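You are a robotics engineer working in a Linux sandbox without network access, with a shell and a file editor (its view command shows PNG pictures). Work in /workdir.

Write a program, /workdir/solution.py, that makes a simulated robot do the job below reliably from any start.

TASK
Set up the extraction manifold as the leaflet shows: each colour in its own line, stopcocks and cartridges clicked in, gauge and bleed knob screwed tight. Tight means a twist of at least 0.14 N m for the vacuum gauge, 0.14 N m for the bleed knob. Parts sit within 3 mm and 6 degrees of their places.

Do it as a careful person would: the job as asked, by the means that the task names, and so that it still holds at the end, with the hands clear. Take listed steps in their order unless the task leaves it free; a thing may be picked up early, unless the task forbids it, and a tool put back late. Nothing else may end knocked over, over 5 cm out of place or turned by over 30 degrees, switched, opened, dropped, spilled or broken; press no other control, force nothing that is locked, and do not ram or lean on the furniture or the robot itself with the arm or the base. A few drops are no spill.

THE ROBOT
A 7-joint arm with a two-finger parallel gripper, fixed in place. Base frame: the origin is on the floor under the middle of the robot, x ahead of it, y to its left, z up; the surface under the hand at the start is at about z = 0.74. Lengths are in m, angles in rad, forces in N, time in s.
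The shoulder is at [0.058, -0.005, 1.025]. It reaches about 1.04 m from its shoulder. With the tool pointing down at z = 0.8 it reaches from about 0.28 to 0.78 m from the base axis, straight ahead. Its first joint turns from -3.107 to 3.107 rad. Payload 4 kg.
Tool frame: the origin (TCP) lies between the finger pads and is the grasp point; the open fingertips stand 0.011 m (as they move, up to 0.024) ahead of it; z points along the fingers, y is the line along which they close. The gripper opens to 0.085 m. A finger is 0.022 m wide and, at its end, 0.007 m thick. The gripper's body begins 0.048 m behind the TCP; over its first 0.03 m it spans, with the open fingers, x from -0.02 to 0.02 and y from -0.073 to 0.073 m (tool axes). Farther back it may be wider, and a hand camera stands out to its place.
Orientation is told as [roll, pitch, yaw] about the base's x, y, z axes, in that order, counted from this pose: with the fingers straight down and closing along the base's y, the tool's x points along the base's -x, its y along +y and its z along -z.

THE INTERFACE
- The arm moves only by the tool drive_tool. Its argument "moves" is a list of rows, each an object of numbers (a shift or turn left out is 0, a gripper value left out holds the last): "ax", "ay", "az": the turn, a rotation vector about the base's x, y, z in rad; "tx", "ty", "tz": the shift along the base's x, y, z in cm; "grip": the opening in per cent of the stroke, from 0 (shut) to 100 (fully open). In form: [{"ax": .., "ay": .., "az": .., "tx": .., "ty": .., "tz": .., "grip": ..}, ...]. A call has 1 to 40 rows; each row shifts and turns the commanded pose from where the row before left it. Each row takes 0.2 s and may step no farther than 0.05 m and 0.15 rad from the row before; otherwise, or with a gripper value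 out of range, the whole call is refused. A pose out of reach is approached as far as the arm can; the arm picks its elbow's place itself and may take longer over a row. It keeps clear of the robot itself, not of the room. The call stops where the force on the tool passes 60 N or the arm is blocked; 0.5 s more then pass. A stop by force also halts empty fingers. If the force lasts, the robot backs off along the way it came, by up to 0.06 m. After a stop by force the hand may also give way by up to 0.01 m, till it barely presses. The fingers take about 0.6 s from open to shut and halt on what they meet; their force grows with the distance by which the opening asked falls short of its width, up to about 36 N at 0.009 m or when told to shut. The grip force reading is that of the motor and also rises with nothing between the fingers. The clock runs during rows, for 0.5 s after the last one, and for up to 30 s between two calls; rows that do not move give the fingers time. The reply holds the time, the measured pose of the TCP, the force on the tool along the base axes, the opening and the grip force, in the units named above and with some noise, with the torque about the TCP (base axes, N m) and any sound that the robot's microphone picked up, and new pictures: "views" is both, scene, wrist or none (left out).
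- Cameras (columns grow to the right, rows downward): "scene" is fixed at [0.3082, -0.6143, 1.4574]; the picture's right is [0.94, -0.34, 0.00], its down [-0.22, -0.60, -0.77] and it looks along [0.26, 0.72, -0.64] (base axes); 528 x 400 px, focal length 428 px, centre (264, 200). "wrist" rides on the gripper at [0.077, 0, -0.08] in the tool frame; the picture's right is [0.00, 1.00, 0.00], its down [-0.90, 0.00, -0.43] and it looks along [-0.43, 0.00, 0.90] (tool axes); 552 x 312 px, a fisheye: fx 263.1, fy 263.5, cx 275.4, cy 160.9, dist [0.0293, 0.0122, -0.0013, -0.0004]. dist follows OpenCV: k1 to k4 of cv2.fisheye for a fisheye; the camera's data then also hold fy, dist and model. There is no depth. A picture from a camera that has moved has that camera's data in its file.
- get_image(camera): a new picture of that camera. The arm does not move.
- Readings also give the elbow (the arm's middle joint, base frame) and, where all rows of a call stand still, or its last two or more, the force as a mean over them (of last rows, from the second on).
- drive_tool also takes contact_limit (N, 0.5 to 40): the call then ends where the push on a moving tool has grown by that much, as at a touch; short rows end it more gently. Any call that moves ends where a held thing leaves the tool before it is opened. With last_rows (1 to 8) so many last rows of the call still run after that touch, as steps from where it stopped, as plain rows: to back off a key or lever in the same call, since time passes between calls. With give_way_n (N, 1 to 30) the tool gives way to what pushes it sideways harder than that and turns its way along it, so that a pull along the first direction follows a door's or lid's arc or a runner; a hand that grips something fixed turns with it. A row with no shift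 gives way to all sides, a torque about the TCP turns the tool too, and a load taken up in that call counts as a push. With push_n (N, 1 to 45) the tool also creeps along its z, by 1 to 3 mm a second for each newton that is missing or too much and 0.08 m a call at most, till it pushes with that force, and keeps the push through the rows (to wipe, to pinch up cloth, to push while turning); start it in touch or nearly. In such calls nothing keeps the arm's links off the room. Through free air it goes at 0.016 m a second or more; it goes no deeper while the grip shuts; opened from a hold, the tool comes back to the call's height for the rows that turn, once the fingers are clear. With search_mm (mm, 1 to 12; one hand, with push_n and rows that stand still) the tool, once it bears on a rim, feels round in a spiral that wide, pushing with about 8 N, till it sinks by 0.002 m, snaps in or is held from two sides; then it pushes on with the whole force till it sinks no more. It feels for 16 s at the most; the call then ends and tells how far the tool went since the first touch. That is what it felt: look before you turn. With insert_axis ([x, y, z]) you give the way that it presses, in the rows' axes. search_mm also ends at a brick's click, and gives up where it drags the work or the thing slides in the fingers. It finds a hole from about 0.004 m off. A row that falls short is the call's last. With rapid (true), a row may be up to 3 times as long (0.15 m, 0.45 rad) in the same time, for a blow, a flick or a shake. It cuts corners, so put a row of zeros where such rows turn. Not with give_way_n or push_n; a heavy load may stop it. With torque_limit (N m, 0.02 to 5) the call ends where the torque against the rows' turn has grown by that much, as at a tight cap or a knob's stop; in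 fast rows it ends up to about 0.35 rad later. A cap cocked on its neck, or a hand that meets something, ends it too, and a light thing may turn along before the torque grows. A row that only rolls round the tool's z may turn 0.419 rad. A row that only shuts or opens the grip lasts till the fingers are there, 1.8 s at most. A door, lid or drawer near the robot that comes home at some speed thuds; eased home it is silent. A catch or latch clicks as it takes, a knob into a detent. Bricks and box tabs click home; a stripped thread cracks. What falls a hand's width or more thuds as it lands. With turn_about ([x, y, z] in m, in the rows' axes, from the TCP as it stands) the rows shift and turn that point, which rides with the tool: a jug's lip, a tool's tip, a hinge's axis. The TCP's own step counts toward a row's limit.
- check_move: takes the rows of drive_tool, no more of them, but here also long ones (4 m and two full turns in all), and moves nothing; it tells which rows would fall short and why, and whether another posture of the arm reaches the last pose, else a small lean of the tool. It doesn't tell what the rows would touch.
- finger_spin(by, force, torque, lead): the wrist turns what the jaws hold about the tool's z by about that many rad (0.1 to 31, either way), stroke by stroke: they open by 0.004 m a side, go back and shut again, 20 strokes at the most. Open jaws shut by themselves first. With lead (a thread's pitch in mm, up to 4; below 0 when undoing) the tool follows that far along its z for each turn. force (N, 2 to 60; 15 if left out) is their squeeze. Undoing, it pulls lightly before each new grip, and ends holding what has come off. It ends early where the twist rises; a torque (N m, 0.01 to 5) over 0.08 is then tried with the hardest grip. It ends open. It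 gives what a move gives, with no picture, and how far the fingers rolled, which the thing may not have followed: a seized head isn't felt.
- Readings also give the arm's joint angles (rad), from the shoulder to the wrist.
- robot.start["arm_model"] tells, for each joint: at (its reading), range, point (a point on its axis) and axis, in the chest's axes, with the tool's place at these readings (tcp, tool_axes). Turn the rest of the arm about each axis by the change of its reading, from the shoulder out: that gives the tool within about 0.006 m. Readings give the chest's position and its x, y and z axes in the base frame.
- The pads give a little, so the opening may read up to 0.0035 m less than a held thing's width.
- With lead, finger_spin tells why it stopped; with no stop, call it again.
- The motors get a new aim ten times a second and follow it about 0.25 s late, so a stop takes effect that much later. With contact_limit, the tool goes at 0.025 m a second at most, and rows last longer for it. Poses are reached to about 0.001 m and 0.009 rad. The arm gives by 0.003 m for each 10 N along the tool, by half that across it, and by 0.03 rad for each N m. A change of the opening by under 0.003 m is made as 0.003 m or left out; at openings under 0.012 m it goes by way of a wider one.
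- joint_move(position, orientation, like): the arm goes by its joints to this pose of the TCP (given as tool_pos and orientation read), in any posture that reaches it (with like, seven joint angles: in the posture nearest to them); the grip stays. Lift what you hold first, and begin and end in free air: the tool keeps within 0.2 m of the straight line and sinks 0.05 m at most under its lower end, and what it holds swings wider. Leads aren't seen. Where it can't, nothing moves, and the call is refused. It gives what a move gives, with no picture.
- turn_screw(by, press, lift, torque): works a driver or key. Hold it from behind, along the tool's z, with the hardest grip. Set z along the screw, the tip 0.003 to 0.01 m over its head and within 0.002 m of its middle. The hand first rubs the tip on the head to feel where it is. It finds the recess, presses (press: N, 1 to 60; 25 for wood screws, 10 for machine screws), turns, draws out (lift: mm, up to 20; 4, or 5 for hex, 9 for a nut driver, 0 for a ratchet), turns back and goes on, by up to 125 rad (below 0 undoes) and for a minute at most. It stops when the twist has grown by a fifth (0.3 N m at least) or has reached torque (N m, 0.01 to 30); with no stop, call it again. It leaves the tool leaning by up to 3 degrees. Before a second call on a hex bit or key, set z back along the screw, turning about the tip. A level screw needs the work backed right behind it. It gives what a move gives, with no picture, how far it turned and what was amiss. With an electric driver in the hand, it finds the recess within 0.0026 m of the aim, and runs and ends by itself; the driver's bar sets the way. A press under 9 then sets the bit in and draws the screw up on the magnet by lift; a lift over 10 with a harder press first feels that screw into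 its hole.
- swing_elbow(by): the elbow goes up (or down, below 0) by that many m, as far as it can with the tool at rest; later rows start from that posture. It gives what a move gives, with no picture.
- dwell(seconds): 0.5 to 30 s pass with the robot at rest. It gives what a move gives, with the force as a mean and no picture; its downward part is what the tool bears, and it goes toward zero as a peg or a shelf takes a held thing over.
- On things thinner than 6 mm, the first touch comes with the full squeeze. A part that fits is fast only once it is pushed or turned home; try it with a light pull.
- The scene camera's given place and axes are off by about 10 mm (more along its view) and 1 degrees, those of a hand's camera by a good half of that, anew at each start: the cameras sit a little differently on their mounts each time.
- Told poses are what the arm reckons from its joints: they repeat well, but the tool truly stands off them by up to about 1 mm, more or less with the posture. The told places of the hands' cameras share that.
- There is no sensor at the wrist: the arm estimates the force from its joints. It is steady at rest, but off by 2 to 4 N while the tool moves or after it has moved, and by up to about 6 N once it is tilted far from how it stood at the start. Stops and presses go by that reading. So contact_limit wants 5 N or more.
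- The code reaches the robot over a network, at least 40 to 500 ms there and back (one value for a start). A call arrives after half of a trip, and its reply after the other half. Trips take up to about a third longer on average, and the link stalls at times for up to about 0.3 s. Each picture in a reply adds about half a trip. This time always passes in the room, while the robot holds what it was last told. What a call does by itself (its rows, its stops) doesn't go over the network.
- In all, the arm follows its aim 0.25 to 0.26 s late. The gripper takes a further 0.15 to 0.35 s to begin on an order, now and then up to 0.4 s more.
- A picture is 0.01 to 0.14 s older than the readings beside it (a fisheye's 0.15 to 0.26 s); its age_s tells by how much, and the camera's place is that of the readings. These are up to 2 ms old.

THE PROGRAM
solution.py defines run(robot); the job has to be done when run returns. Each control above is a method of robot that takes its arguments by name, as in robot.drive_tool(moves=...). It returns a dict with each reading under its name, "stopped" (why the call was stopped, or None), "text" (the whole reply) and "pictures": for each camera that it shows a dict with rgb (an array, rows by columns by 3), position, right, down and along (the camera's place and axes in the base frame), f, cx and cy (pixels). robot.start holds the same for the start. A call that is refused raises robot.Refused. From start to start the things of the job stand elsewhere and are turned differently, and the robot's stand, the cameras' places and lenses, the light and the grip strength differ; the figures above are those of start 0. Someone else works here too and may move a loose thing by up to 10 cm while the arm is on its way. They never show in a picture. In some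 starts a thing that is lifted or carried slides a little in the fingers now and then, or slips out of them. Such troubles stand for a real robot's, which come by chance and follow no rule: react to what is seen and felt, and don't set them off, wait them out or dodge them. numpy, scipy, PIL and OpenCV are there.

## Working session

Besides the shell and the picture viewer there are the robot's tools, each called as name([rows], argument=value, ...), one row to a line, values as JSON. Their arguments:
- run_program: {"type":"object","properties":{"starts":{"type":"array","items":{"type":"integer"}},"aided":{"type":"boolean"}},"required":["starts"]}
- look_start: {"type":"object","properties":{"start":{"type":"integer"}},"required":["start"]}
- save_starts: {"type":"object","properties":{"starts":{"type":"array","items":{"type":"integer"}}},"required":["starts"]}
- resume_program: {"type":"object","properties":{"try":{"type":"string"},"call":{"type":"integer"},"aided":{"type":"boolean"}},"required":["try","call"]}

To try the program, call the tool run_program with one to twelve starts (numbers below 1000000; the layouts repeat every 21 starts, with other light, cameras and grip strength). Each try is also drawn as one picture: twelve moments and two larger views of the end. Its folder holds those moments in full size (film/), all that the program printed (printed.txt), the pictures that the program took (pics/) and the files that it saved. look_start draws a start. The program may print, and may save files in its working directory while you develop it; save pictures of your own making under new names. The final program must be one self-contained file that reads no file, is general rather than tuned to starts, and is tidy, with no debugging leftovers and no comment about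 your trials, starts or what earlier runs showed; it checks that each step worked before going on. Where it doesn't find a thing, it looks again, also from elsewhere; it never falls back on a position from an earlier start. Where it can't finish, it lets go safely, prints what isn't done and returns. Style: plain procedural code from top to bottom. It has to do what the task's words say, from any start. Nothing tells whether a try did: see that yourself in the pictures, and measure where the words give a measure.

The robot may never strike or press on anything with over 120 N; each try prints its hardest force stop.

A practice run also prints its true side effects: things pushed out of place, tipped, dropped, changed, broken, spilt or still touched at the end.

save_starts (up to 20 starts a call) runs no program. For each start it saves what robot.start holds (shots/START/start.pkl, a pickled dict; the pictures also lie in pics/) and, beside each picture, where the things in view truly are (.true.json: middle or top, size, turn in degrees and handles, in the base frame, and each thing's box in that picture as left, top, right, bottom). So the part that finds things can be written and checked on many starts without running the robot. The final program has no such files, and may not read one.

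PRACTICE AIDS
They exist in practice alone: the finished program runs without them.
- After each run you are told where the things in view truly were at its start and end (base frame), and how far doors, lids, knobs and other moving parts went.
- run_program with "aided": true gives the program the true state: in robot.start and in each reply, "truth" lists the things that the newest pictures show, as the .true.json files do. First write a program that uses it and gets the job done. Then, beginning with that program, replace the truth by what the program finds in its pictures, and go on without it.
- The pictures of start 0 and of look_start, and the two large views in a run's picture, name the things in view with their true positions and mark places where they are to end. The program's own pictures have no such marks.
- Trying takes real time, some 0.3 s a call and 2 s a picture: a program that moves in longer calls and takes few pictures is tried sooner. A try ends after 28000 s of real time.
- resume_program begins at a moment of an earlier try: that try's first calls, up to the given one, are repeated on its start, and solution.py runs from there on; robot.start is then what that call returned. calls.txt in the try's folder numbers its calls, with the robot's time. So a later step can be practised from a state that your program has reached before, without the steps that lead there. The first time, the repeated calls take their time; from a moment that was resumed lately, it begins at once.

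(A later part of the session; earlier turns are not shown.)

```bash
cd /workdir && ls && wc -l src/*.py && python3 lg.py 042_start1017 150 300 | cut -c1-220 | head -150
```

```text
ba0.py
bench.py
build.py
cam.py
ch12.npy
crop.py
dev.py
e1.py
ed.py
ex.py
exp.py
lg.py
lib0.py
lib1.py
m1.py
m2.py
m3.py
m4.py
m5.py
meas.py
mont.py
mos.py
mount12.npy
par.sh
pics
plan.py
runs
seq.py
shots
solution.py
src
src_030
src_034
src_037
src_038
start0
sv.py
t1.py
t10.py
t11.py
t12.py
t13.py
t14.py
t15.py
t16.py
t17.py
t18.py
t19.py
t2.py
t20.py
t21.py
t22.py
t23.py
t24.py
t25.py
t26.py
t27.py
t28.py
t29.py
t3.py
t30.py
t31.py
t32.py
t33.py
t34.py
t35.py
t36.py
t37.py
t38.py
t39.py
t4.py
t40.py
t41.py
t42.py
t43.py
t44.py
t45.py
t46.py
t47.py
t48.py
t49.py
t5.py
t6.py
t7.py
t8.py
t9.py
tr.sh
tune.py
v
vf.py
x1.py
x2.py
zoom.py
  324 src/a_shapes.py
  151 src/b_vision.py
  248 src/c_search.py
  269 src/d_motion.py
  205 src/e_things.py
  676 src/f_job.py
   60 src/z_debug.py
 1933 total
151 recheck #65 carrier 0.63 d 0.0,0.5,-0.7 r -0.0,0.0,0.1 T:-0.3,0.2,-0.7 0.1deg
151 sits #66 tube1 0.60 d 0.0,0.4,-0.5 r 0.0,-0.0,0.0 T:0.4,0.5,-0.5
151 STEP tube2
157 confirm #67 tube2 0.41 d 1.3,0.3,-0.0 r -0.2,-0.8,0.0 T:0.8,1.0,-0.0
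157 confirm #68 tube2 0.32 d 0.3,-0.2,-0.1 r 0.1,-0.3,-0.0 T:0.9,0.7,-0.1
157 grip ('tube', 2) (38, False)
160 recheck #69 tube2 0.20 d 0.1,0.0,0.0 r 0.0,-0.0,-0.0 T:1.0,0.8,-0.1
164 confirm #70 tube2 0.36 d -0.2,-0.2,-0.0 r -0.3,0.1,-0.0 T:0.8,0.8,-0.1
164 confirm #71 tube2 0.29 d -0.5,-0.5,-0.1 r -0.0,0.3,-0.0 T:0.5,0.4,-0.2
164 grip ('tube', 2) (38, False)
167 recheck #72 tube2 0.18 d 0.0,0.2,-0.0 r 0.0,0.0,-0.0 T:0.5,0.6,-0.2
171 confirm #73 tube2 0.36 d 0.1,0.6,-0.0 r 0.3,-0.2,-0.0 T:0.5,0.8,-0.2
171 confirm #74 tube2 0.30 d 0.3,-0.2,-0.1 r 0.1,-0.1,0.0 T:0.7,0.5,-0.3
171 grip ('tube', 2) (38, False)
174 recheck #75 tube2 0.15 d -0.2,-0.0,0.0 r 0.0,-0.0,0.0 T:0.5,0.5,-0.2
178 confirm #76 tube2 0.37 d -0.0,0.2,-0.0 r -0.2,0.1,0.0 T:0.7,0.9,-0.3
178 confirm #77 tube2 0.30 d 0.2,-0.3,-0.0 r -0.0,-0.1,-0.0 T:0.8,0.6,-0.4
178 grip ('tube', 2) (38, False)
181 recheck #78 tube2 0.20 d -0.1,0.2,0.0 r -0.0,-0.0,-0.0 T:0.7,0.8,-0.3
181 TROUBLE ('tube', 2) it looks different from each side
187 confirm #79 tube2 0.46 d -0.1,0.6,-0.0 r 0.4,-0.2,-0.0 T:0.6,0.9,-0.4
187 confirm #80 tube2 0.34 d 0.1,-0.1,-0.1 r 0.0,-0.0,0.0 T:0.7,0.8,-0.4
187 grip ('tube', 2) (38, False)
190 recheck #81 tube2 0.17 d 0.3,0.0,-0.0 r -0.0,0.0,-0.0 T:1.0,0.8,-0.5
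194 confirm #82 tube2 0.38 d 0.5,0.2,0.0 r -0.0,-0.4,0.0 T:1.0,1.1,-0.4
194 confirm #83 tube2 0.32 d 0.1,-0.2,-0.0 r 0.2,-0.1,-0.0 T:1.0,0.8,-0.4
194 grip ('tube', 2) (38, False)
197 recheck #84 tube2 0.19 d 0.4,0.2,-0.1 r 0.0,-0.0,-0.0 T:1.4,0.9,-0.5
201 confirm #85 tube2 0.36 d -0.6,0.6,-0.0 r 0.1,0.5,0.0 T:0.7,1.3,-0.4
201 confirm #86 tube2 0.30 d -0.1,-0.4,-0.0 r -0.1,0.1,-0.0 T:0.7,1.0,-0.5
201 grip ('tube', 2) (38, False)
204 recheck #87 tube2 0.18 d 0.3,-0.0,-0.1 r 0.0,0.0,0.0 T:1.0,0.9,-0.5
208 confirm #88 tube2 0.37 d 0.4,0.1,-0.0 r 0.0,-0.4,-0.0 T:0.8,1.1,-0.5
208 confirm #89 tube2 0.30 d 0.4,-0.1,-0.1 r 0.1,-0.2,-0.0 T:1.0,0.9,-0.6
208 grip ('tube', 2) (38, False)
211 recheck #90 tube2 0.18 d 0.2,0.2,-0.1 r 0.0,-0.0,-0.0 T:1.3,1.1,-0.6
211 TROUBLE ('tube', 2) it looks different from each side
217 confirm #91 tube2 0.37 d -0.6,-0.4,-0.0 r -0.7,0.5,-0.0 T:0.8,0.9,-0.6
217 confirm #92 tube2 0.32 d -0.0,-0.2,-0.1 r 0.2,0.0,-0.0 T:0.8,0.6,-0.7
217 grip ('tube', 2) (38, False)
220 recheck #93 tube2 0.15 d 0.0,-0.1,0.0 r -0.0,0.0,0.0 T:0.8,0.4,-0.7
224 confirm #94 tube2 0.35 d 0.6,0.6,0.0 r 0.3,-0.5,0.0 T:1.0,1.0,-0.7
224 confirm #95 tube2 0.30 d 0.2,-0.3,0.0 r -0.0,-0.1,-0.0 T:1.1,0.7,-0.7
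224 grip ('tube', 2) (38, False)
227 recheck #96 tube2 0.15 d 0.2,-0.0,-0.0 r 0.0,0.0,0.0 T:1.3,0.7,-0.7
231 confirm #97 tube2 0.39 d 0.1,0.2,0.0 r 0.1,-0.2,-0.0 T:1.1,0.8,-0.7
231 confirm #98 tube2 0.32 d 0.3,0.6,-0.0 r 0.5,-0.1,-0.0 T:1.3,1.0,-0.7
231 grip ('tube', 2) (38, False)
234 recheck #99 tube2 0.19 d 0.0,0.1,0.0 r -0.0,-0.0,-0.0 T:1.3,1.1,-0.6
238 confirm #100 tube2 0.42 d -0.7,0.1,0.0 r -0.3,0.6,0.0 T:1.0,1.4,-0.7
238 confirm #101 tube2 0.35 d -0.3,0.3,-0.1 r 0.5,0.2,-0.0 T:0.8,1.3,-0.8
238 grip ('tube', 2) (38, False)
241 recheck #102 tube2 0.22 d 0.3,-0.1,0.1 r -0.0,-0.0,0.0 T:1.1,1.2,-0.7
245 grasp tube2 gap 0.0156 force 42.100 off [-0.27 -0.02 -0.11]
250 recheck #103 carrier 0.59 d -0.0,0.1,-0.2 r -0.0,-0.0,-0.0 T:-0.3,0.2,-0.2 0.0deg
250 hold #104 tube2 0.45 d 0.1,0.2,-0.3 r -0.1,0.0,-0.0 T:-0.4,1.5,-0.5 tilt2
252 recheck #105 carrier 0.62 d -0.3,0.1,-0.2 r 0.0,0.0,-0.1 T:-0.6,0.4,-0.2 -0.0deg
252 hold #106 tube2 0.44 d 0.0,0.2,-0.2 r -0.1,0.0,-0.0 T:-0.6,1.6,-0.8 tilt1
255 seat tube2 left -0.9 F [-2.0, 1.2, 1.3] touch
261 recheck #107 carrier 0.55 d 0.4,-1.7,-0.7 r 0.0,0.0,0.1 T:-0.2,0.7,-0.7 0.1deg
261 sits #108 tube2 0.35 d 0.1,-0.3,-0.1 r 0.0,0.0,-0.0 T:0.2,0.4,-0.1 tilt1
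261 STEP tube3
267 confirm #109 tube3 0.39 d 0.8,-0.4,-0.0 r -0.7,-0.6,0.0 T:0.4,0.1,-0.1
267 confirm #110 tube3 0.34 d 0.2,-0.7,-0.1 r -0.2,-0.2,-0.0 T:0.4,-0.4,-0.1
267 grip ('tube', 3) (38, False)
270 recheck #111 tube3 0.18 d 0.4,-0.1,-0.1 r -0.0,0.0,-0.0 T:0.8,-0.6,-0.2
274 confirm #112 tube3 0.41 d -0.3,0.3,-0.0 r 0.0,0.0,0.0 T:0.1,-0.1,-0.2
274 confirm #113 tube3 0.37 d 0.1,-0.1,-0.2 r 0.3,-0.0,0.0 T:0.2,-0.4,-0.4
274 grip ('tube', 3) (38, False)
277 recheck #114 tube3 0.16 d 0.4,0.2,-0.1 r 0.0,0.0,-0.0 T:0.6,-0.2,-0.4
281 confirm #115 tube3 0.26 d 0.2,0.4,-0.1 r 0.2,0.0,-0.0 T:0.3,-0.2,-0.4
287 seek #116 rack 0.38 d -0.0,-0.1,0.0 r 0.0,0.0,-0.0 at 0.670 0.383 0.740 -74
291 confirm #117 tube3 0.39 d 0.4,0.5,-0.0 r -0.1,-0.2,0.0 T:0.5,-0.0,-0.4
291 confirm #118 tube3 0.34 d -0.1,-0.5,-0.1 r -0.1,-0.0,-0.0 T:0.4,-0.5,-0.5
291 grip ('tube', 3) (38, False)
294 recheck #119 tube3 0.16 d 0.3,0.2,-0.1 r 0.0,-0.0,-0.0 T:0.8,-0.3,-0.6
298 confirm #120 tube3 0.50 d -1.3,0.7,0.0 r 0.4,1.1,0.0 T:-0.1,0.0,-0.5
298 confirm #121 tube3 0.44 d -0.4,0.0,-0.1 r 0.2,0.3,-0.0 T:-0.4,-0.1,-0.6
298 grip ('tube', 3) (38, False)
```

```bash
cd /workdir && cat src/e_things.py
```

```text
# ---------------------------------------------------------------- knowing where things are

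SEEN = 0.26     # the share of its edges that a thing shows at least

# The flat tops on which a small part may rest: half length, half width and height.
TOPS = {("holder",): (0.089, 0.044, 0.018), ("rack",): (0.089, 0.044, 0.034), ("lid",): (0.112, 0.048, 0.0184)}


def family(name):
    """A thing and all that stands in or on it."""
    return [name] + [kin for part, host in state["on"].items() if host == name for kin in family(part)]


def figure(name):
    """The shape of a thing's family, in the thing's own frame."""
    back = inverse(state["things"][name])
    return joined([placed(shape_of(*kin), back @ state["things"][kin]) for kin in family(name)])


def shift(name, T):
    """Notes a thing's new pose. Its family goes along."""
    change = T @ inverse(state["things"][name])
    for kin in family(name):
        state["things"][kin] = change @ state["things"][kin]


def floor_under(kind, T):
    """The height of the table, or of the flat top that bears a small part at T."""
    for top in TOPS.keys() & state["things"].keys() if kind in HEIGHT else ():
        x, y, z = apply(inverse(state["things"][top]), middle_of(kind, T))
        if abs(x) < TOPS[top][0] and abs(y) < TOPS[top][1] and z > TOPS[top][2]:
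            return state["things"][top][2, 3] + TOPS[top][2]
    return TABLE


def confirmed(name, pictures, least=SEEN):
    """Whether the pictures show the thing near its known pose, which is then corrected."""
    kind, T = name[0], state["things"][name]
    fallen, floor = name in state["fallen"], floor_under(kind, T)
    T, share = recognise(kind, shape_of(*name), T, pictures, others(name), fallen, floor)
    trace_fit("confirm", name, T, share, pictures)  #DBG
    if share > least:
        shift(name, T)
    return share > least


def overview():
    """Pictures of all the table."""
    rows = (0.40, 0.57, 0.74)
    return [overhead(x, state["end"] - 0.17 - 0.23 * column) for column in range(4) for x in rows[::(-1) ** column]]


def seek(name, pictures, low, high, rejected=()):
    """Takes the likeliest place in an area for the thing's, and gives the share of its edges that show there.

    A small part is also sought on the holder and, if it has fallen, on the other flat tops.
    """
    kind, things, fallen = name[0], state["things"], name in state["fallen"]
    shape, blockers = figure(name) if name in things else shape_of(*name), others(*family(name)) + list(rejected)
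    plan = plan_of(pictures, np.maximum(low, state["area"][0]), np.minimum(high, state["area"][1]), blockers)
    tried = guesses(plan, shape, rests_of(kind, fallen, TABLE))
    for top in [top for top in list(TOPS)[:3 if fallen else 1] if top in things and kind in HEIGHT]:
        middle, floor = things[top][:2, 3], things[top][2, 3] + TOPS[top][2]
        plan = plan_of(pictures, middle - 0.12, middle + 0.12, others(name, top) + list(rejected))
        tried += [(score, T) for score, T in guesses(plan, shape, rests_of(kind, fallen, floor))
                  if floor_under(kind, T) == floor]
    if name in things:
        tried.append((tried[0][0], things[name]))
    T, _ = likeliest(kind, shape, tried, pictures, blockers)
    if T is None:
        raise Stuck(f"the {called(name)} can't be seen")
    T, share = recognise(kind, shape, T, pictures, blockers, fallen, floor_under(kind, T))
    trace_fit("seek", name, T, share, pictures)  #DBG
    if name in things:
        shift(name, T)
    things[name] = T
    return share


def as_shown(name, picture, point):
    """A thing's pose, corrected a little about a point by one picture, and which of its edge points were met."""
    spreads = (0.0005, 0.0005, 0.0004, 0, 0, 0.002)
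    return fit(shape_of(*name), state["things"][name], [picture], spreads, pose(*point), others(name))


def recheck(name, picture, point):
    """Takes over where a picture shows a thing, if it does so clearly. Gives which edge points were met."""
    T, met = as_shown(name, picture, point)
    if len(met) > 50: trace_fit("recheck", name, T, share_of(met), [picture])  #DBG
    if len(met) > 50 and share_of(met) > 0.38:
        shift(name, raised(T, state["things"][name][2, 3] - T[2, 3]))
    return met


def close_looks(name):
    """Two pictures of a thing's known place, from different sides."""
    point = middle_of(name[0], state["things"][name])
    if name[0] in HEIGHT:
        return [look_at(point, 0.17, yaw, 0.1) for yaw in (2.3, -2.3)]
    across = yaw_of(state["things"][name]) - np.arctan2(point[1], point[0])
    return [look_at(point, 0.23, across + side, 0) for side in (np.pi / 2, -np.pi / 2)]


def locate(name):
    """Makes sure of a thing's pose by two close looks, which it gives.

    If the thing is gone, it is sought nearby and then all over the table, leaving out what was mistaken for it.
    """
    base, rejected = name, []
    while base in state["on"]:
        base = state["on"][base]
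    for attempt in range(7):
        pictures, least = close_looks(name), 0.55 if attempt == 0 and name in state["fallen"] else SEEN
        if confirmed(name, pictures[1:], least) and confirmed(name, pictures, least):
            return pictures
        x, y, _ = middle_of(base[0], state["things"][base])
        if attempt == 0:
            wide = [look_at(np.array([x, y, TABLE]), 0.36, yaw, 0.3) for yaw in (-1.9, np.pi, 1.9)]
            seek(base, wide, (x - 0.2, y - 0.2), (x + 0.2, y + 0.2))
        elif attempt < 6:
            state["fallen"].update([base] if attempt > 2 else [])
            wide = overview() if attempt in (1, 4) else wide
            rejected = [] if attempt == 5 else rejected + [solids([cylinder(0.015, TABLE, TABLE + 0.04, PLAIN, x, y)])]
            seek(base, wide, *state["area"], rejected)
    raise Stuck(f"the {called(name)} can't be found")


def explore():
    """Finds the table's ends and gives pictures of all of it. A shelf stands beyond its left end."""
    pictures = []
    for y in (-0.1, 0.1, 0.3, 0.5):
        pictures.append(overhead(0.45, y))
        end = state["end"] = table_edge(pictures, (0.36, -0.3), (0.6, 0.8), 1, 1)
        if end is not None:
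            break
    else:
        raise Stuck("the table's end can't be seen")
    state["room"].append(box(0, 1.2, end + 0.02, end + 0.5, 0, 2, PLAIN))
    pictures = overview()
    front = table_edge(pictures, (0.1, -0.3), (0.5, 0.2), 0, -1)
    if front is None:
        raise Stuck("the table's front can't be seen")
    state["room"].append(box(front + 0.68, front + 1, -1, 1, 0, 2, PLAIN))
    state["area"] = np.array([[front + 0.025, end - 1.1], [front + 0.66, end - 0.02]])
    trace("table", front, end)  #DBG
    return pictures


def calibrate(pictures, close):
    """Learns from pictures of the lid how the camera sits on its mount. Gives the share of its edges that were met."""
    lid = state["things"]["lid",]
    views = close + best_views(pictures, lid[:3, 3], max(7 - len(close), 4))
    state["mount"], share = calibrated(views, shape_of("lid"), lid, state["mount"])
    for picture in pictures + close:
        picture["pose"] = picture["told"] @ state["mount"]
    trace("mount", unscrew(state["mount"]) * 1000, share)  #DBG
    return share


def sort_rack():
    """Tells which colour stands in which place of the rack."""
    name, things = ("full rack",), state["things"]
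    pictures = locate(name)
    rack = things["rack",] = things.pop(name)
    for kind, row in ROWS.items():
        places = [rack @ pose(x, row, 0.004) for x in SLOTS]
        shares = np.array([[share_of(settle(kind, shape_of(kind, line), T, pictures, [])[1]) for T in places]
                           for line in range(4)])
        order = max(itertools.permutations(range(4)), key=lambda order: shares[range(4), order].sum())
        trace(kind, order, np.round(shares, 2).tolist())  #DBG
        for line, slot in enumerate(order):
            things[kind, line], state["on"][kind, line] = places[slot], ("rack",)


def survey():
    """Calibrates the camera and finds all things."""
    large = [("lid",), ("carrier",), ("chamber",), ("leaflet",), ("apparatus",), ("full rack",), ("holder",)]
    far = [(0.33, 1.7, 0.2), (0.33, -1.7, 0.2)]
    near = [(0.18, yaw, 0) for yaw in (-0.55, -2.3)] + [(0.18, np.pi, 0.6)] + [(0.18, yaw, 0) for yaw in (2.3, 0.55)]
    pictures = explore()
    for _ in range(3):
        state["things"], close = {}, []
        seek(("lid",), pictures, *state["area"])
        for looks in (far, near):
            calibrate(pictures, close)
            for name in large:
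                seek(name, pictures, *state["area"])
            close += [look_at(middle_of("lid", state["things"]["lid",]), *look) for look in looks]
        if calibrate(pictures, close) > 0.5:
            break
        state["mount"] = np.eye(4)
        pictures = overview()
    else:
        raise Stuck("the camera can't be calibrated")
    for name in large:
        confirmed(name, pictures)
    small = [name for kind in ("stopcock", "gauge", "bleed knob", "cup") for name in STEPS if name[0] == kind]
    for name in [name for name in small if seek(name, pictures + close, *state["area"]) < 0.4]:
        locate(name)
    sort_rack()
    plan = plan_of(pictures, *state["area"], others())
    marks = np.maximum(evidence(plan, TABLE, TINTED, 0.003), evidence(plan, TABLE, DARK, 0.003))
    state["litter"] = plan["grid"][marks > 0.75]
```

```bash
cd /workdir && cat src/f_job.py | sed -n 1,360p
```

```text
# ---------------------------------------------------------------- taking hold

TURNS = np.arange(24) * np.pi / 12
FLATS = (np.arange(8) + 0.5) * np.pi / 4    # of a stopcock's hub
BODY, HANDLE = [0, 1, 2], [3, 4]            # a stopcock's pieces

# The tool's pose, the width between the pads, whether the part can be set upright from this grip,
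# how much worse it is than the best one, and the direction from which the hand comes to it.
Grip = collections.namedtuple("Grip", "tool width final drawback back", defaults=[UP])


def tilt_of(T):
    return np.arccos(np.clip(T[2, 2], -1, 1))


def to_be_righted(kind, T):
    """Whether a part has to be turned toward upright on the table before it can be set in."""
    return kind in ("tube", *STUDS) or not lies(T)


def grips(kind, T):
    """The ways to hold a part that is at T, the best first. From the final ones it can be set upright."""
    part, floor = PARTS[kind], floor_under(kind, T)

    def skimming(level, width, turn, lean, final, drawback):
        """The pads' lowest corners lie under this level of the part and clear its floor."""
        x, y, z = apply(T, [0, 0, level])
        corner = pose(x, y, max(z - 0.011, floor + 0.0012), heading_of(T) + turn, lean)
        return Grip(corner @ DOWN @ pose(np.copysign(0.011, lean), 0, -fingertip(width)), width, final, drawback)

    def pinches(turns, offsets, drawback):
        """On as much of the part as lies between the pads; the worse if it is askew or widest at their edges."""
        *place, height = middle_of(kind, T)
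        for lean, turn, share in itertools.product((0, 0.25, -0.25, 0.5, -0.5, 0.785, -0.785), turns, offsets):
            lift = 0.011 * np.sin(lean)
            tips = (pose(*place, max(height - 0.011, floor + 0.0012) + abs(lift), heading_of(T) + turn)
                    @ pose(share * (0.007 + 0.15 * HEIGHT[kind] * np.cos(turn) ** 2) - lift, pitch=lean) @ DOWN)
            x, y, z = apply(inverse(tips) @ T, outside_of((kind, 0), 0.003)[:, :3]).T
            between, inner = (y[np.minimum(0.011 - abs(x), -z) > inset] for inset in (-0.001, 0.003))
            if len(inner):
                width = np.ptp(between)
                unsteady = 150 * (width - np.ptp(inner)) + 2.5 * np.sin(2 * turn) ** 4 * lies(T) + 0.2 * abs(share)
                tool = tips @ pose(0, between.min() + width / 2, -fingertip(width))
                yield Grip(tool, width, False, drawback + unsteady, -tool[:3, 2])

    hub = 0.0335 if kind == "stopcock" else max(part.level + 0.003, 0.0195)
    if stands(T):
        for lean, yaw in itertools.product((0, 0.15, 0.3, 0.45, 0.6, 0.785), TURNS):
            tips = pose(*apply(T, [0, 0, part.level + 0.009 * lean * (kind == "lid")]), yaw, lean) @ DOWN
            yield Grip(tips @ pose(z=-fingertip(part.width)), part.width, True, 0)
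    elif not lies(T):
        yield from (skimming(hub, 0.026 if kind == "stopcock" else part.width, turn, 0.96, True, 0) for turn in TURNS)
        yield from pinches(TURNS[::2], [0], 1.5)
    elif kind in STUDS:
        yield skimming(hub, part.width, 0, min(max(tilt_of(T) / 2, tilt_of(T) - 0.6), 0.96), True, 0)
        yield from pinches((0, np.pi), (0, 0.5, -0.5), 1.5)
    else:
        yield skimming(hub, part.width, 0, 0.785, True, 0)
        yield skimming(hub - 0.0024, part.width, 0, 0.96, True, 0.1)
        yield skimming(hub + 0.014, part.width, 0, 0, False, 0)
        yield skimming(hub - 0.008, part.width, np.pi, 0, False, 0)
        yield from pinches(TURNS if kind == "stopcock" else (0, np.pi), (0, 0.5, -0.5, 1, -1), 0.5)


def seat_of(name):
    """Where a part comes to rest in its place, before it is pushed or screwed home."""
    part = PARTS[name[0]]
    x, y = STUDS.get(name[0], (LINES[name[1]] if len(name) > 1 else 0, 0))
    return state["things"][part.host,] @ pose(x, y, part.height)


def placing(name, hold):
    """The merit and the tool's pose of the best way to set a part in from this hold."""
    part, shape = PARTS[name[0]], obstacles(name)
    if name[0] in STUDS and hold[2, 2] > -0.998:
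        return -np.inf, None
    goals = [seat_of(name) @ pose(yaw=turn) @ inverse(hold) for turn in (TURNS if name[0] in HEIGHT else [0])]
    return best_of([(ease(T, part.depth + 0.03), T) for T in goals], lambda T: crowding(T, part.width + 0.01, shape))


def tightness(way, shape):
    """How much a grip suffers from what stands around; steeply so in the last millimetres."""
    tight = crowding(way.tool, way.width + 0.011, shape, way.back)
    return tight + 8 * max(tight - 0.55, 0)


def choose_grip(name):
    """The best grip, its number and whether the part has to be put aside after it; None if there is no room."""
    T, shape, onward = state["things"][name], obstacles(name), {}

    def loss(option):
        way, number, aside = option
        tight, hold = tightness(way, shape), inverse(way.tool) @ T
        if aside or tight == np.inf:
            return tight
        key = round(hold[0, 2], 1) if name[0] in HEIGHT else number
        if key not in onward:
            onward[key] = placing(name, hold)[0]
        return tight + 0.5 - onward[key]

    options = []
    for number, way in enumerate(grips(name[0], T)):
        merit = ease(way.tool, 0.06) - way.drawback - 2 * state["missed"][name, number]
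        detour = 2 if way.final and not stands(T) and to_be_righted(name[0], T) else 3
        options += [(merit - detour, (way, number, True))] + [(merit, (way, number, False))] * way.final
    return best_of(options, loss)[1]


def way_out():
    """The nearest pose of the tool, level with the present one, from which the held part can go straight up."""
    body, shape, start = laden_hand(), obstacles(state["held"]), state["tool"]
    least = min(clearance(body, raised(start, 0.005), shape) - 0.002, 0.003)
    for distance, turn in itertools.product(np.arange(0, 0.11, 0.02), TURNS[::2]):
        across = [pose(d * np.cos(turn), d * np.sin(turn)) @ start for d in np.linspace(0, distance, 5)]
        path = [raised(T, 0.005) for T in across] + [raised(across[-1], up) for up in np.arange(0.015, 0.1, 0.01)]
        if ease(across[-1]) > -np.inf and all(clearance(body, T, shape) > least for T in path):
            return across[-1]
    return start


def take(name):
    """Picks a part up. Gives whether it has to be put aside and taken again."""
    kind, things = name[0], state["things"]
    if kind in STUDS and name in state["on"]:
        raise Stuck("it is caught on its thread")
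    for _ in range(4):
        locate(name)
        planned, choice = things[name], choose_grip(name)
        if choice is None:
            raise Stuck("there is no room to take hold of it")
        way, number, aside = choice
        trace("grip", name, (number, aside))  #DBG
        jaws(max(way.width + 0.011, 0.045))
        travel(pose(*0.06 * way.back) @ way.tool)
        met = recheck(name, photograph(), middle_of(kind, planned))
        if share_of(met) > 0.2 and apart(planned, things[name]) < 0.005:
            break
    else:
        raise Stuck("it looks different from each side")
    way = way._replace(tool=pose(*middle_of(kind, things[name]) - middle_of(kind, planned)) @ way.tool)
    state["missed"][name, number] += 1
    move(pose(*0.04 * way.back) @ way.tool, gap=way.width + 0.011)
    move(pose(*0.025 * way.back) @ way.tool)
    arrived(move(way.tool, step=0.005, contact_limit=8), way.tool, 0.003)
    jaws(way.width - 0.005 if kind == "cup" or aside else 0)
    if PARTS[kind].width < state["gap"] < way.width - 0.004:
        jaws(PARTS[kind].width - 0.005)
    trace_grasp(name, way)  #DBG
    if not PARTS[kind].width - 0.003 < state["gap"] < way.width + 0.003:
        state["fallen"].add(name)
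        raise Stuck("the fingers missed it")
    state["missed"].clear()
    state["fallen"].discard(name)
    hold = inverse(state["tool"]) @ things[name]
    if way.final:
        hold = screw([0, 0, 0, *np.cross(hold[:3, 2], hold[:3, 2] * [1, 0, 1])]) @ hold
        hold[1, 3] = 0
    state["on"].pop(name, None)
    state.update(held=name, hold=hold, grasped=hold)
    free = way_out()
    righting = min(tilt_of(things[name]), np.pi / 2) if way.final and to_be_righted(kind, things[name]) else 0
    state.update(origin=free @ hold, rest=free @ pose(pitch=-righting) @ hold)
    if apart(free, state["tool"]) > 0.01:
        trace("   WAY OUT", free[:3, 3] - state["tool"][:3, 3])  #DBG
        move(raised(state["tool"], 0.005), raised(free, 0.005), step=0.005, contact_limit=8)
    move(*ascent(state["tool"], state["tool"][2, 3] + 0.05), step=0.02)
    return aside


def let_go():
    """Opens the fingers and draws them up."""
    state["held"] = None
    jaws(state["gap"] + 0.01)
    move(*ascent(state["tool"], state["tool"][2, 3] + 0.04), step=0.02)


def put_down(T):
    """Lowers the held part till it rests, about at T, and lets go."""
    goal = T @ inverse(state["hold"])
    travel(raised(goal, 0.05))
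    move(raised(goal, -0.001), step=0.005, contact_limit=6)
    let_go()


def unload():
    """Frees the hand after a mishap: a part that isn't in its seat goes back where it was taken from."""
    try:
        if state["held"] and state["held"] not in state["on"]:
            put_down(state["origin"])
    except Stuck as trouble:
        print(f"While putting a part back: {trouble}.")
    let_go()


def from_chamber(T):
    return distances(placed(shape_of("chamber"), state["things"]["chamber",]), T[None, :3, 3], 0.2)[0]


def spare_place(name, kept_free):
    """A place on the table for the held part, clear of the shapes to be kept free, where it is easy to take again."""
    shape, body, back = joined([obstacles(name)] + kept_free), outside_of(name), inverse(state["hold"])
    rest, lowest = state["rest"], apply(state["rest"], body[:, :3])[:, 2].min()
    rest = inverse(pose(*middle_of(name[0], rest)[:2], lowest - TABLE, heading_of(rest))) @ rest
    standing, options = picked(shape, shape[0][:, 2, 3] > TABLE), []
    for x, y in itertools.product(*(np.arange(a + 0.04, b - 0.04, 0.03) for a, b in state["area"].T)):
        tidy = (abs(state["litter"] - (x, y)).max(1) > 0.025 + HEIGHT.get(name[0], 0) / 2).all()
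        for turn in TURNS[::2] if tidy and 0.35 < np.hypot(x, y) < 0.75 else ():
            T = pose(x, y, 0, np.arctan2(y, x) + turn) @ rest
            to_edge = (apply(T, body[:, :3])[:, :2] - state["area"][0]).min() + 0.02
            room = min(clearance(body[::3], T, standing), to_edge)
            if room > 0.015:
                onward = 0 if stands(T) else max(ease(next(grips(name[0], T)).tool, 0.06), -3)
                merit = ease(T @ back) + onward + 30 * room + 3 * min(from_chamber(T), 0.12)
                options.append((merit - apart(T, state["origin"]), T))
    _, T = best_of(options, lambda T: crowding(T @ back, state["gap"] + 0.01, shape)
                   + (0 if stands(T) else crowding(next(grips(name[0], T)).tool, 0.045, shape)))
    if T is None:
        raise Stuck("there is no room to put it aside")
    return T


def put_aside(name, kept_free):
    take(name)
    put_down(spare_place(name, kept_free))


def movable_parts():
    """The parts that stand in nothing and that there is room to take."""
    return [name for name in state["things"] if name[0] in PARTS and name not in state["on"] and choose_grip(name)]


def nearest(names, points):
    """Of these things, the one that is nearest to the points, and its distance."""
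    return min(((name, distances(placed(shape_of(*name), state["things"][name]), points, 0.2).min()) for name in names),
               key=lambda entry: entry[1], default=(None, np.inf))


def make_room(name):
    """Puts aside the nearest loose part that hems a part in."""
    point = middle_of(name[0], state["things"][name])
    other, distance = nearest(movable_parts(), point[None])
    if distance < 0.1:
        trace("make room", other)  #DBG
        put_aside(other, [solids([cylinder(0.1, TABLE, TABLE + 0.1, PLAIN, *point[:2])])])


# ---------------------------------------------------------------- setting in

def regard_hold(picture):
    """Corrects how the held part sits in the fingers, in which it may have slid or tipped. Gives whether it shows.

    One picture hardly tells its distance, so it is taken to have moved sideways only where it is seen
    from above and that fits much better.
    """
    name, tool = state["held"], state["tool"]
    frame, grasped = pose(*apply(tool, [0, 0, 0.015]), yaw_of(tool)), tool @ state["grasped"]

    def best_fit(asides, spreads):
        found = []
        for aside, drop in itertools.product(asides, (0, 0.006, -0.006, 0.012)):
            start = frame @ pose(aside, 0, -drop) @ inverse(frame) @ grasped
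            T, met = fit(shape_of(*name), start, [picture], spreads, frame, others(name))
            found.append((share_of(met) - 10 * abs(drop), T))
        return max(found, key=lambda entry: entry[0])

    slender = name[0] in HEIGHT and name[0] != "stopcock"
    tip, spin = 0.003 if slender and stands(state["origin"]) else 0.03, 0 if slender else 0.15
    spreads = (0.0001, 0, 0.003, 0, 0, 0) if name[0] in STUDS else (0.0003, 0.0006, 0.003, tip, tip, spin)
    share, T = best_fit([0], spreads)
    freer, slid = best_fit((0, 0.006, -0.006, 0.011, -0.011), (0.003, 0.0006, 0.003, tip, 0.05, spin))
    moved = abs((inverse(frame) @ slid @ inverse(grasped) @ frame)[0, 3])
    sideways = tool[2, 2] < -0.85 and moved > 0.004 and freer > max(share + 0.12, 0.4)
    if sideways:
        trace("   SIDEWAYS", share, freer)  #DBG
        share, T, state["grasped"] = freer, slid, inverse(tool) @ slid
    trace_fit("hold", name, T, share, [picture], grasped)  #DBG
    if share > SEEN:
        state["things"][name], state["hold"] = T, inverse(tool) @ T
    if sideways and name[0] in STUDS or share <= SEEN and name[0] not in HEIGHT:
        raise Stuck("it has shifted in the fingers")
    return share > SEEN


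def lined_up(name):
    """The tool's pose that brings the held part to its seat; a round part keeps its turn."""
    seat = seat_of(name)
    if name[0] in HEIGHT:
        seat = seat @ pose(yaw=yaw_of(inverse(seat) @ state["things"][name]))
    return seat @ inverse(state["hold"])


def hover(name):
    """Brings the held part over its seat. Gives whether the thing that takes it seems to be there."""
    _, goal = placing(name, state["hold"])
    if goal is None:
        raise Stuck("there is no room to set it in")
    travel(raised(goal, PARTS[name[0]].depth + 0.03))
    picture = photograph()
    met = recheck((PARTS[name[0]].host,), picture, seat_of(name)[:3, 3])
    regard_hold(picture)
    return len(met) <= 50 or share_of(met) > SEEN


def set_in(name):
    """Lowers the held part into its seat, looking at both on the way.

    Where it meets the rim, it is tried a little nearer or farther, which the pictures tell least well.
    """
    part = PARTS[name[0]]
    if not hover(name):
        locate((part.host,))
        hover(name)
    nudges = [(along, 0) for along in (0, 1, -1, 2, -2, 3, -3)]
    nudges += itertools.product((0.5, -0.5, 1.5, -1.5), (0.8, -0.8))
    for along, across in nudges:
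        move(raised(lined_up(name), part.depth + 0.01), step=0.01)
        picture = photograph()
        recheck((part.host,), picture, seat_of(name)[:3, 3])
        regard_hold(picture)
        goal = pose(*apply(pose(yaw=yaw_of(state["tool"])), [0.0013 * along, 0.0013 * across, 0])) @ lined_up(name)
        move(raised(goal, part.depth + 0.005), step=0.003)
        if part.depth > 0.02:
            move(raised(goal, 0.008), step=0.005, contact_limit=6)
        reply = move(raised(goal, -0.009), step=0.002, contact_limit=6)
        left = state["tool"][2, 3] - goal[2, 3]
        trace_seat(name, left, reply)  #DBG
        allowed = max(part.depth / 2, 0.003) + 0.005 * (name[0] in STUDS)
        if reply["stopped"] and (click_cartridge(name) if name[0] == "cartridge" else left < allowed):
            state["on"][name] = (part.host,)
            return
        move(raised(goal, part.depth + 0.02), step=0.01)
    raise Stuck("it doesn't go in")


def clicks():
    """Pushes the held part down firmly. Gives whether it clicked."""
    reply = move(raised(state["tool"], -0.03), step=0.0015, contact_limit=31)
    trace_reply("push", reply)  #DBG
    return "snap" in reply["text"]


def click_cartridge(name):
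    """Pushes the held cartridge home. Gives whether it is in, rather than on the stopcock's rim.

    If it goes in but slides in the fingers before it clicks, the shut fingers press on its top.
    """
    seat = seat_of(name)
    if not clicks():
        seen = regard_hold(photograph())
        if not seen or apart(state["things"][name], seat) > 0.004 or tilt_of(state["things"][name]) > 0.07:
            return False
        state["on"][name] = ("lid",)
        let_go()
        jaws(0)
        top = pose(*apply(seat, [0, 0, HEIGHT["cartridge"] + 0.014]) - state["tool"][:3, 3]) @ state["tool"]
        move(top @ pose(z=-fingertip(0)))
        pressed = clicks()
        let_go()
```

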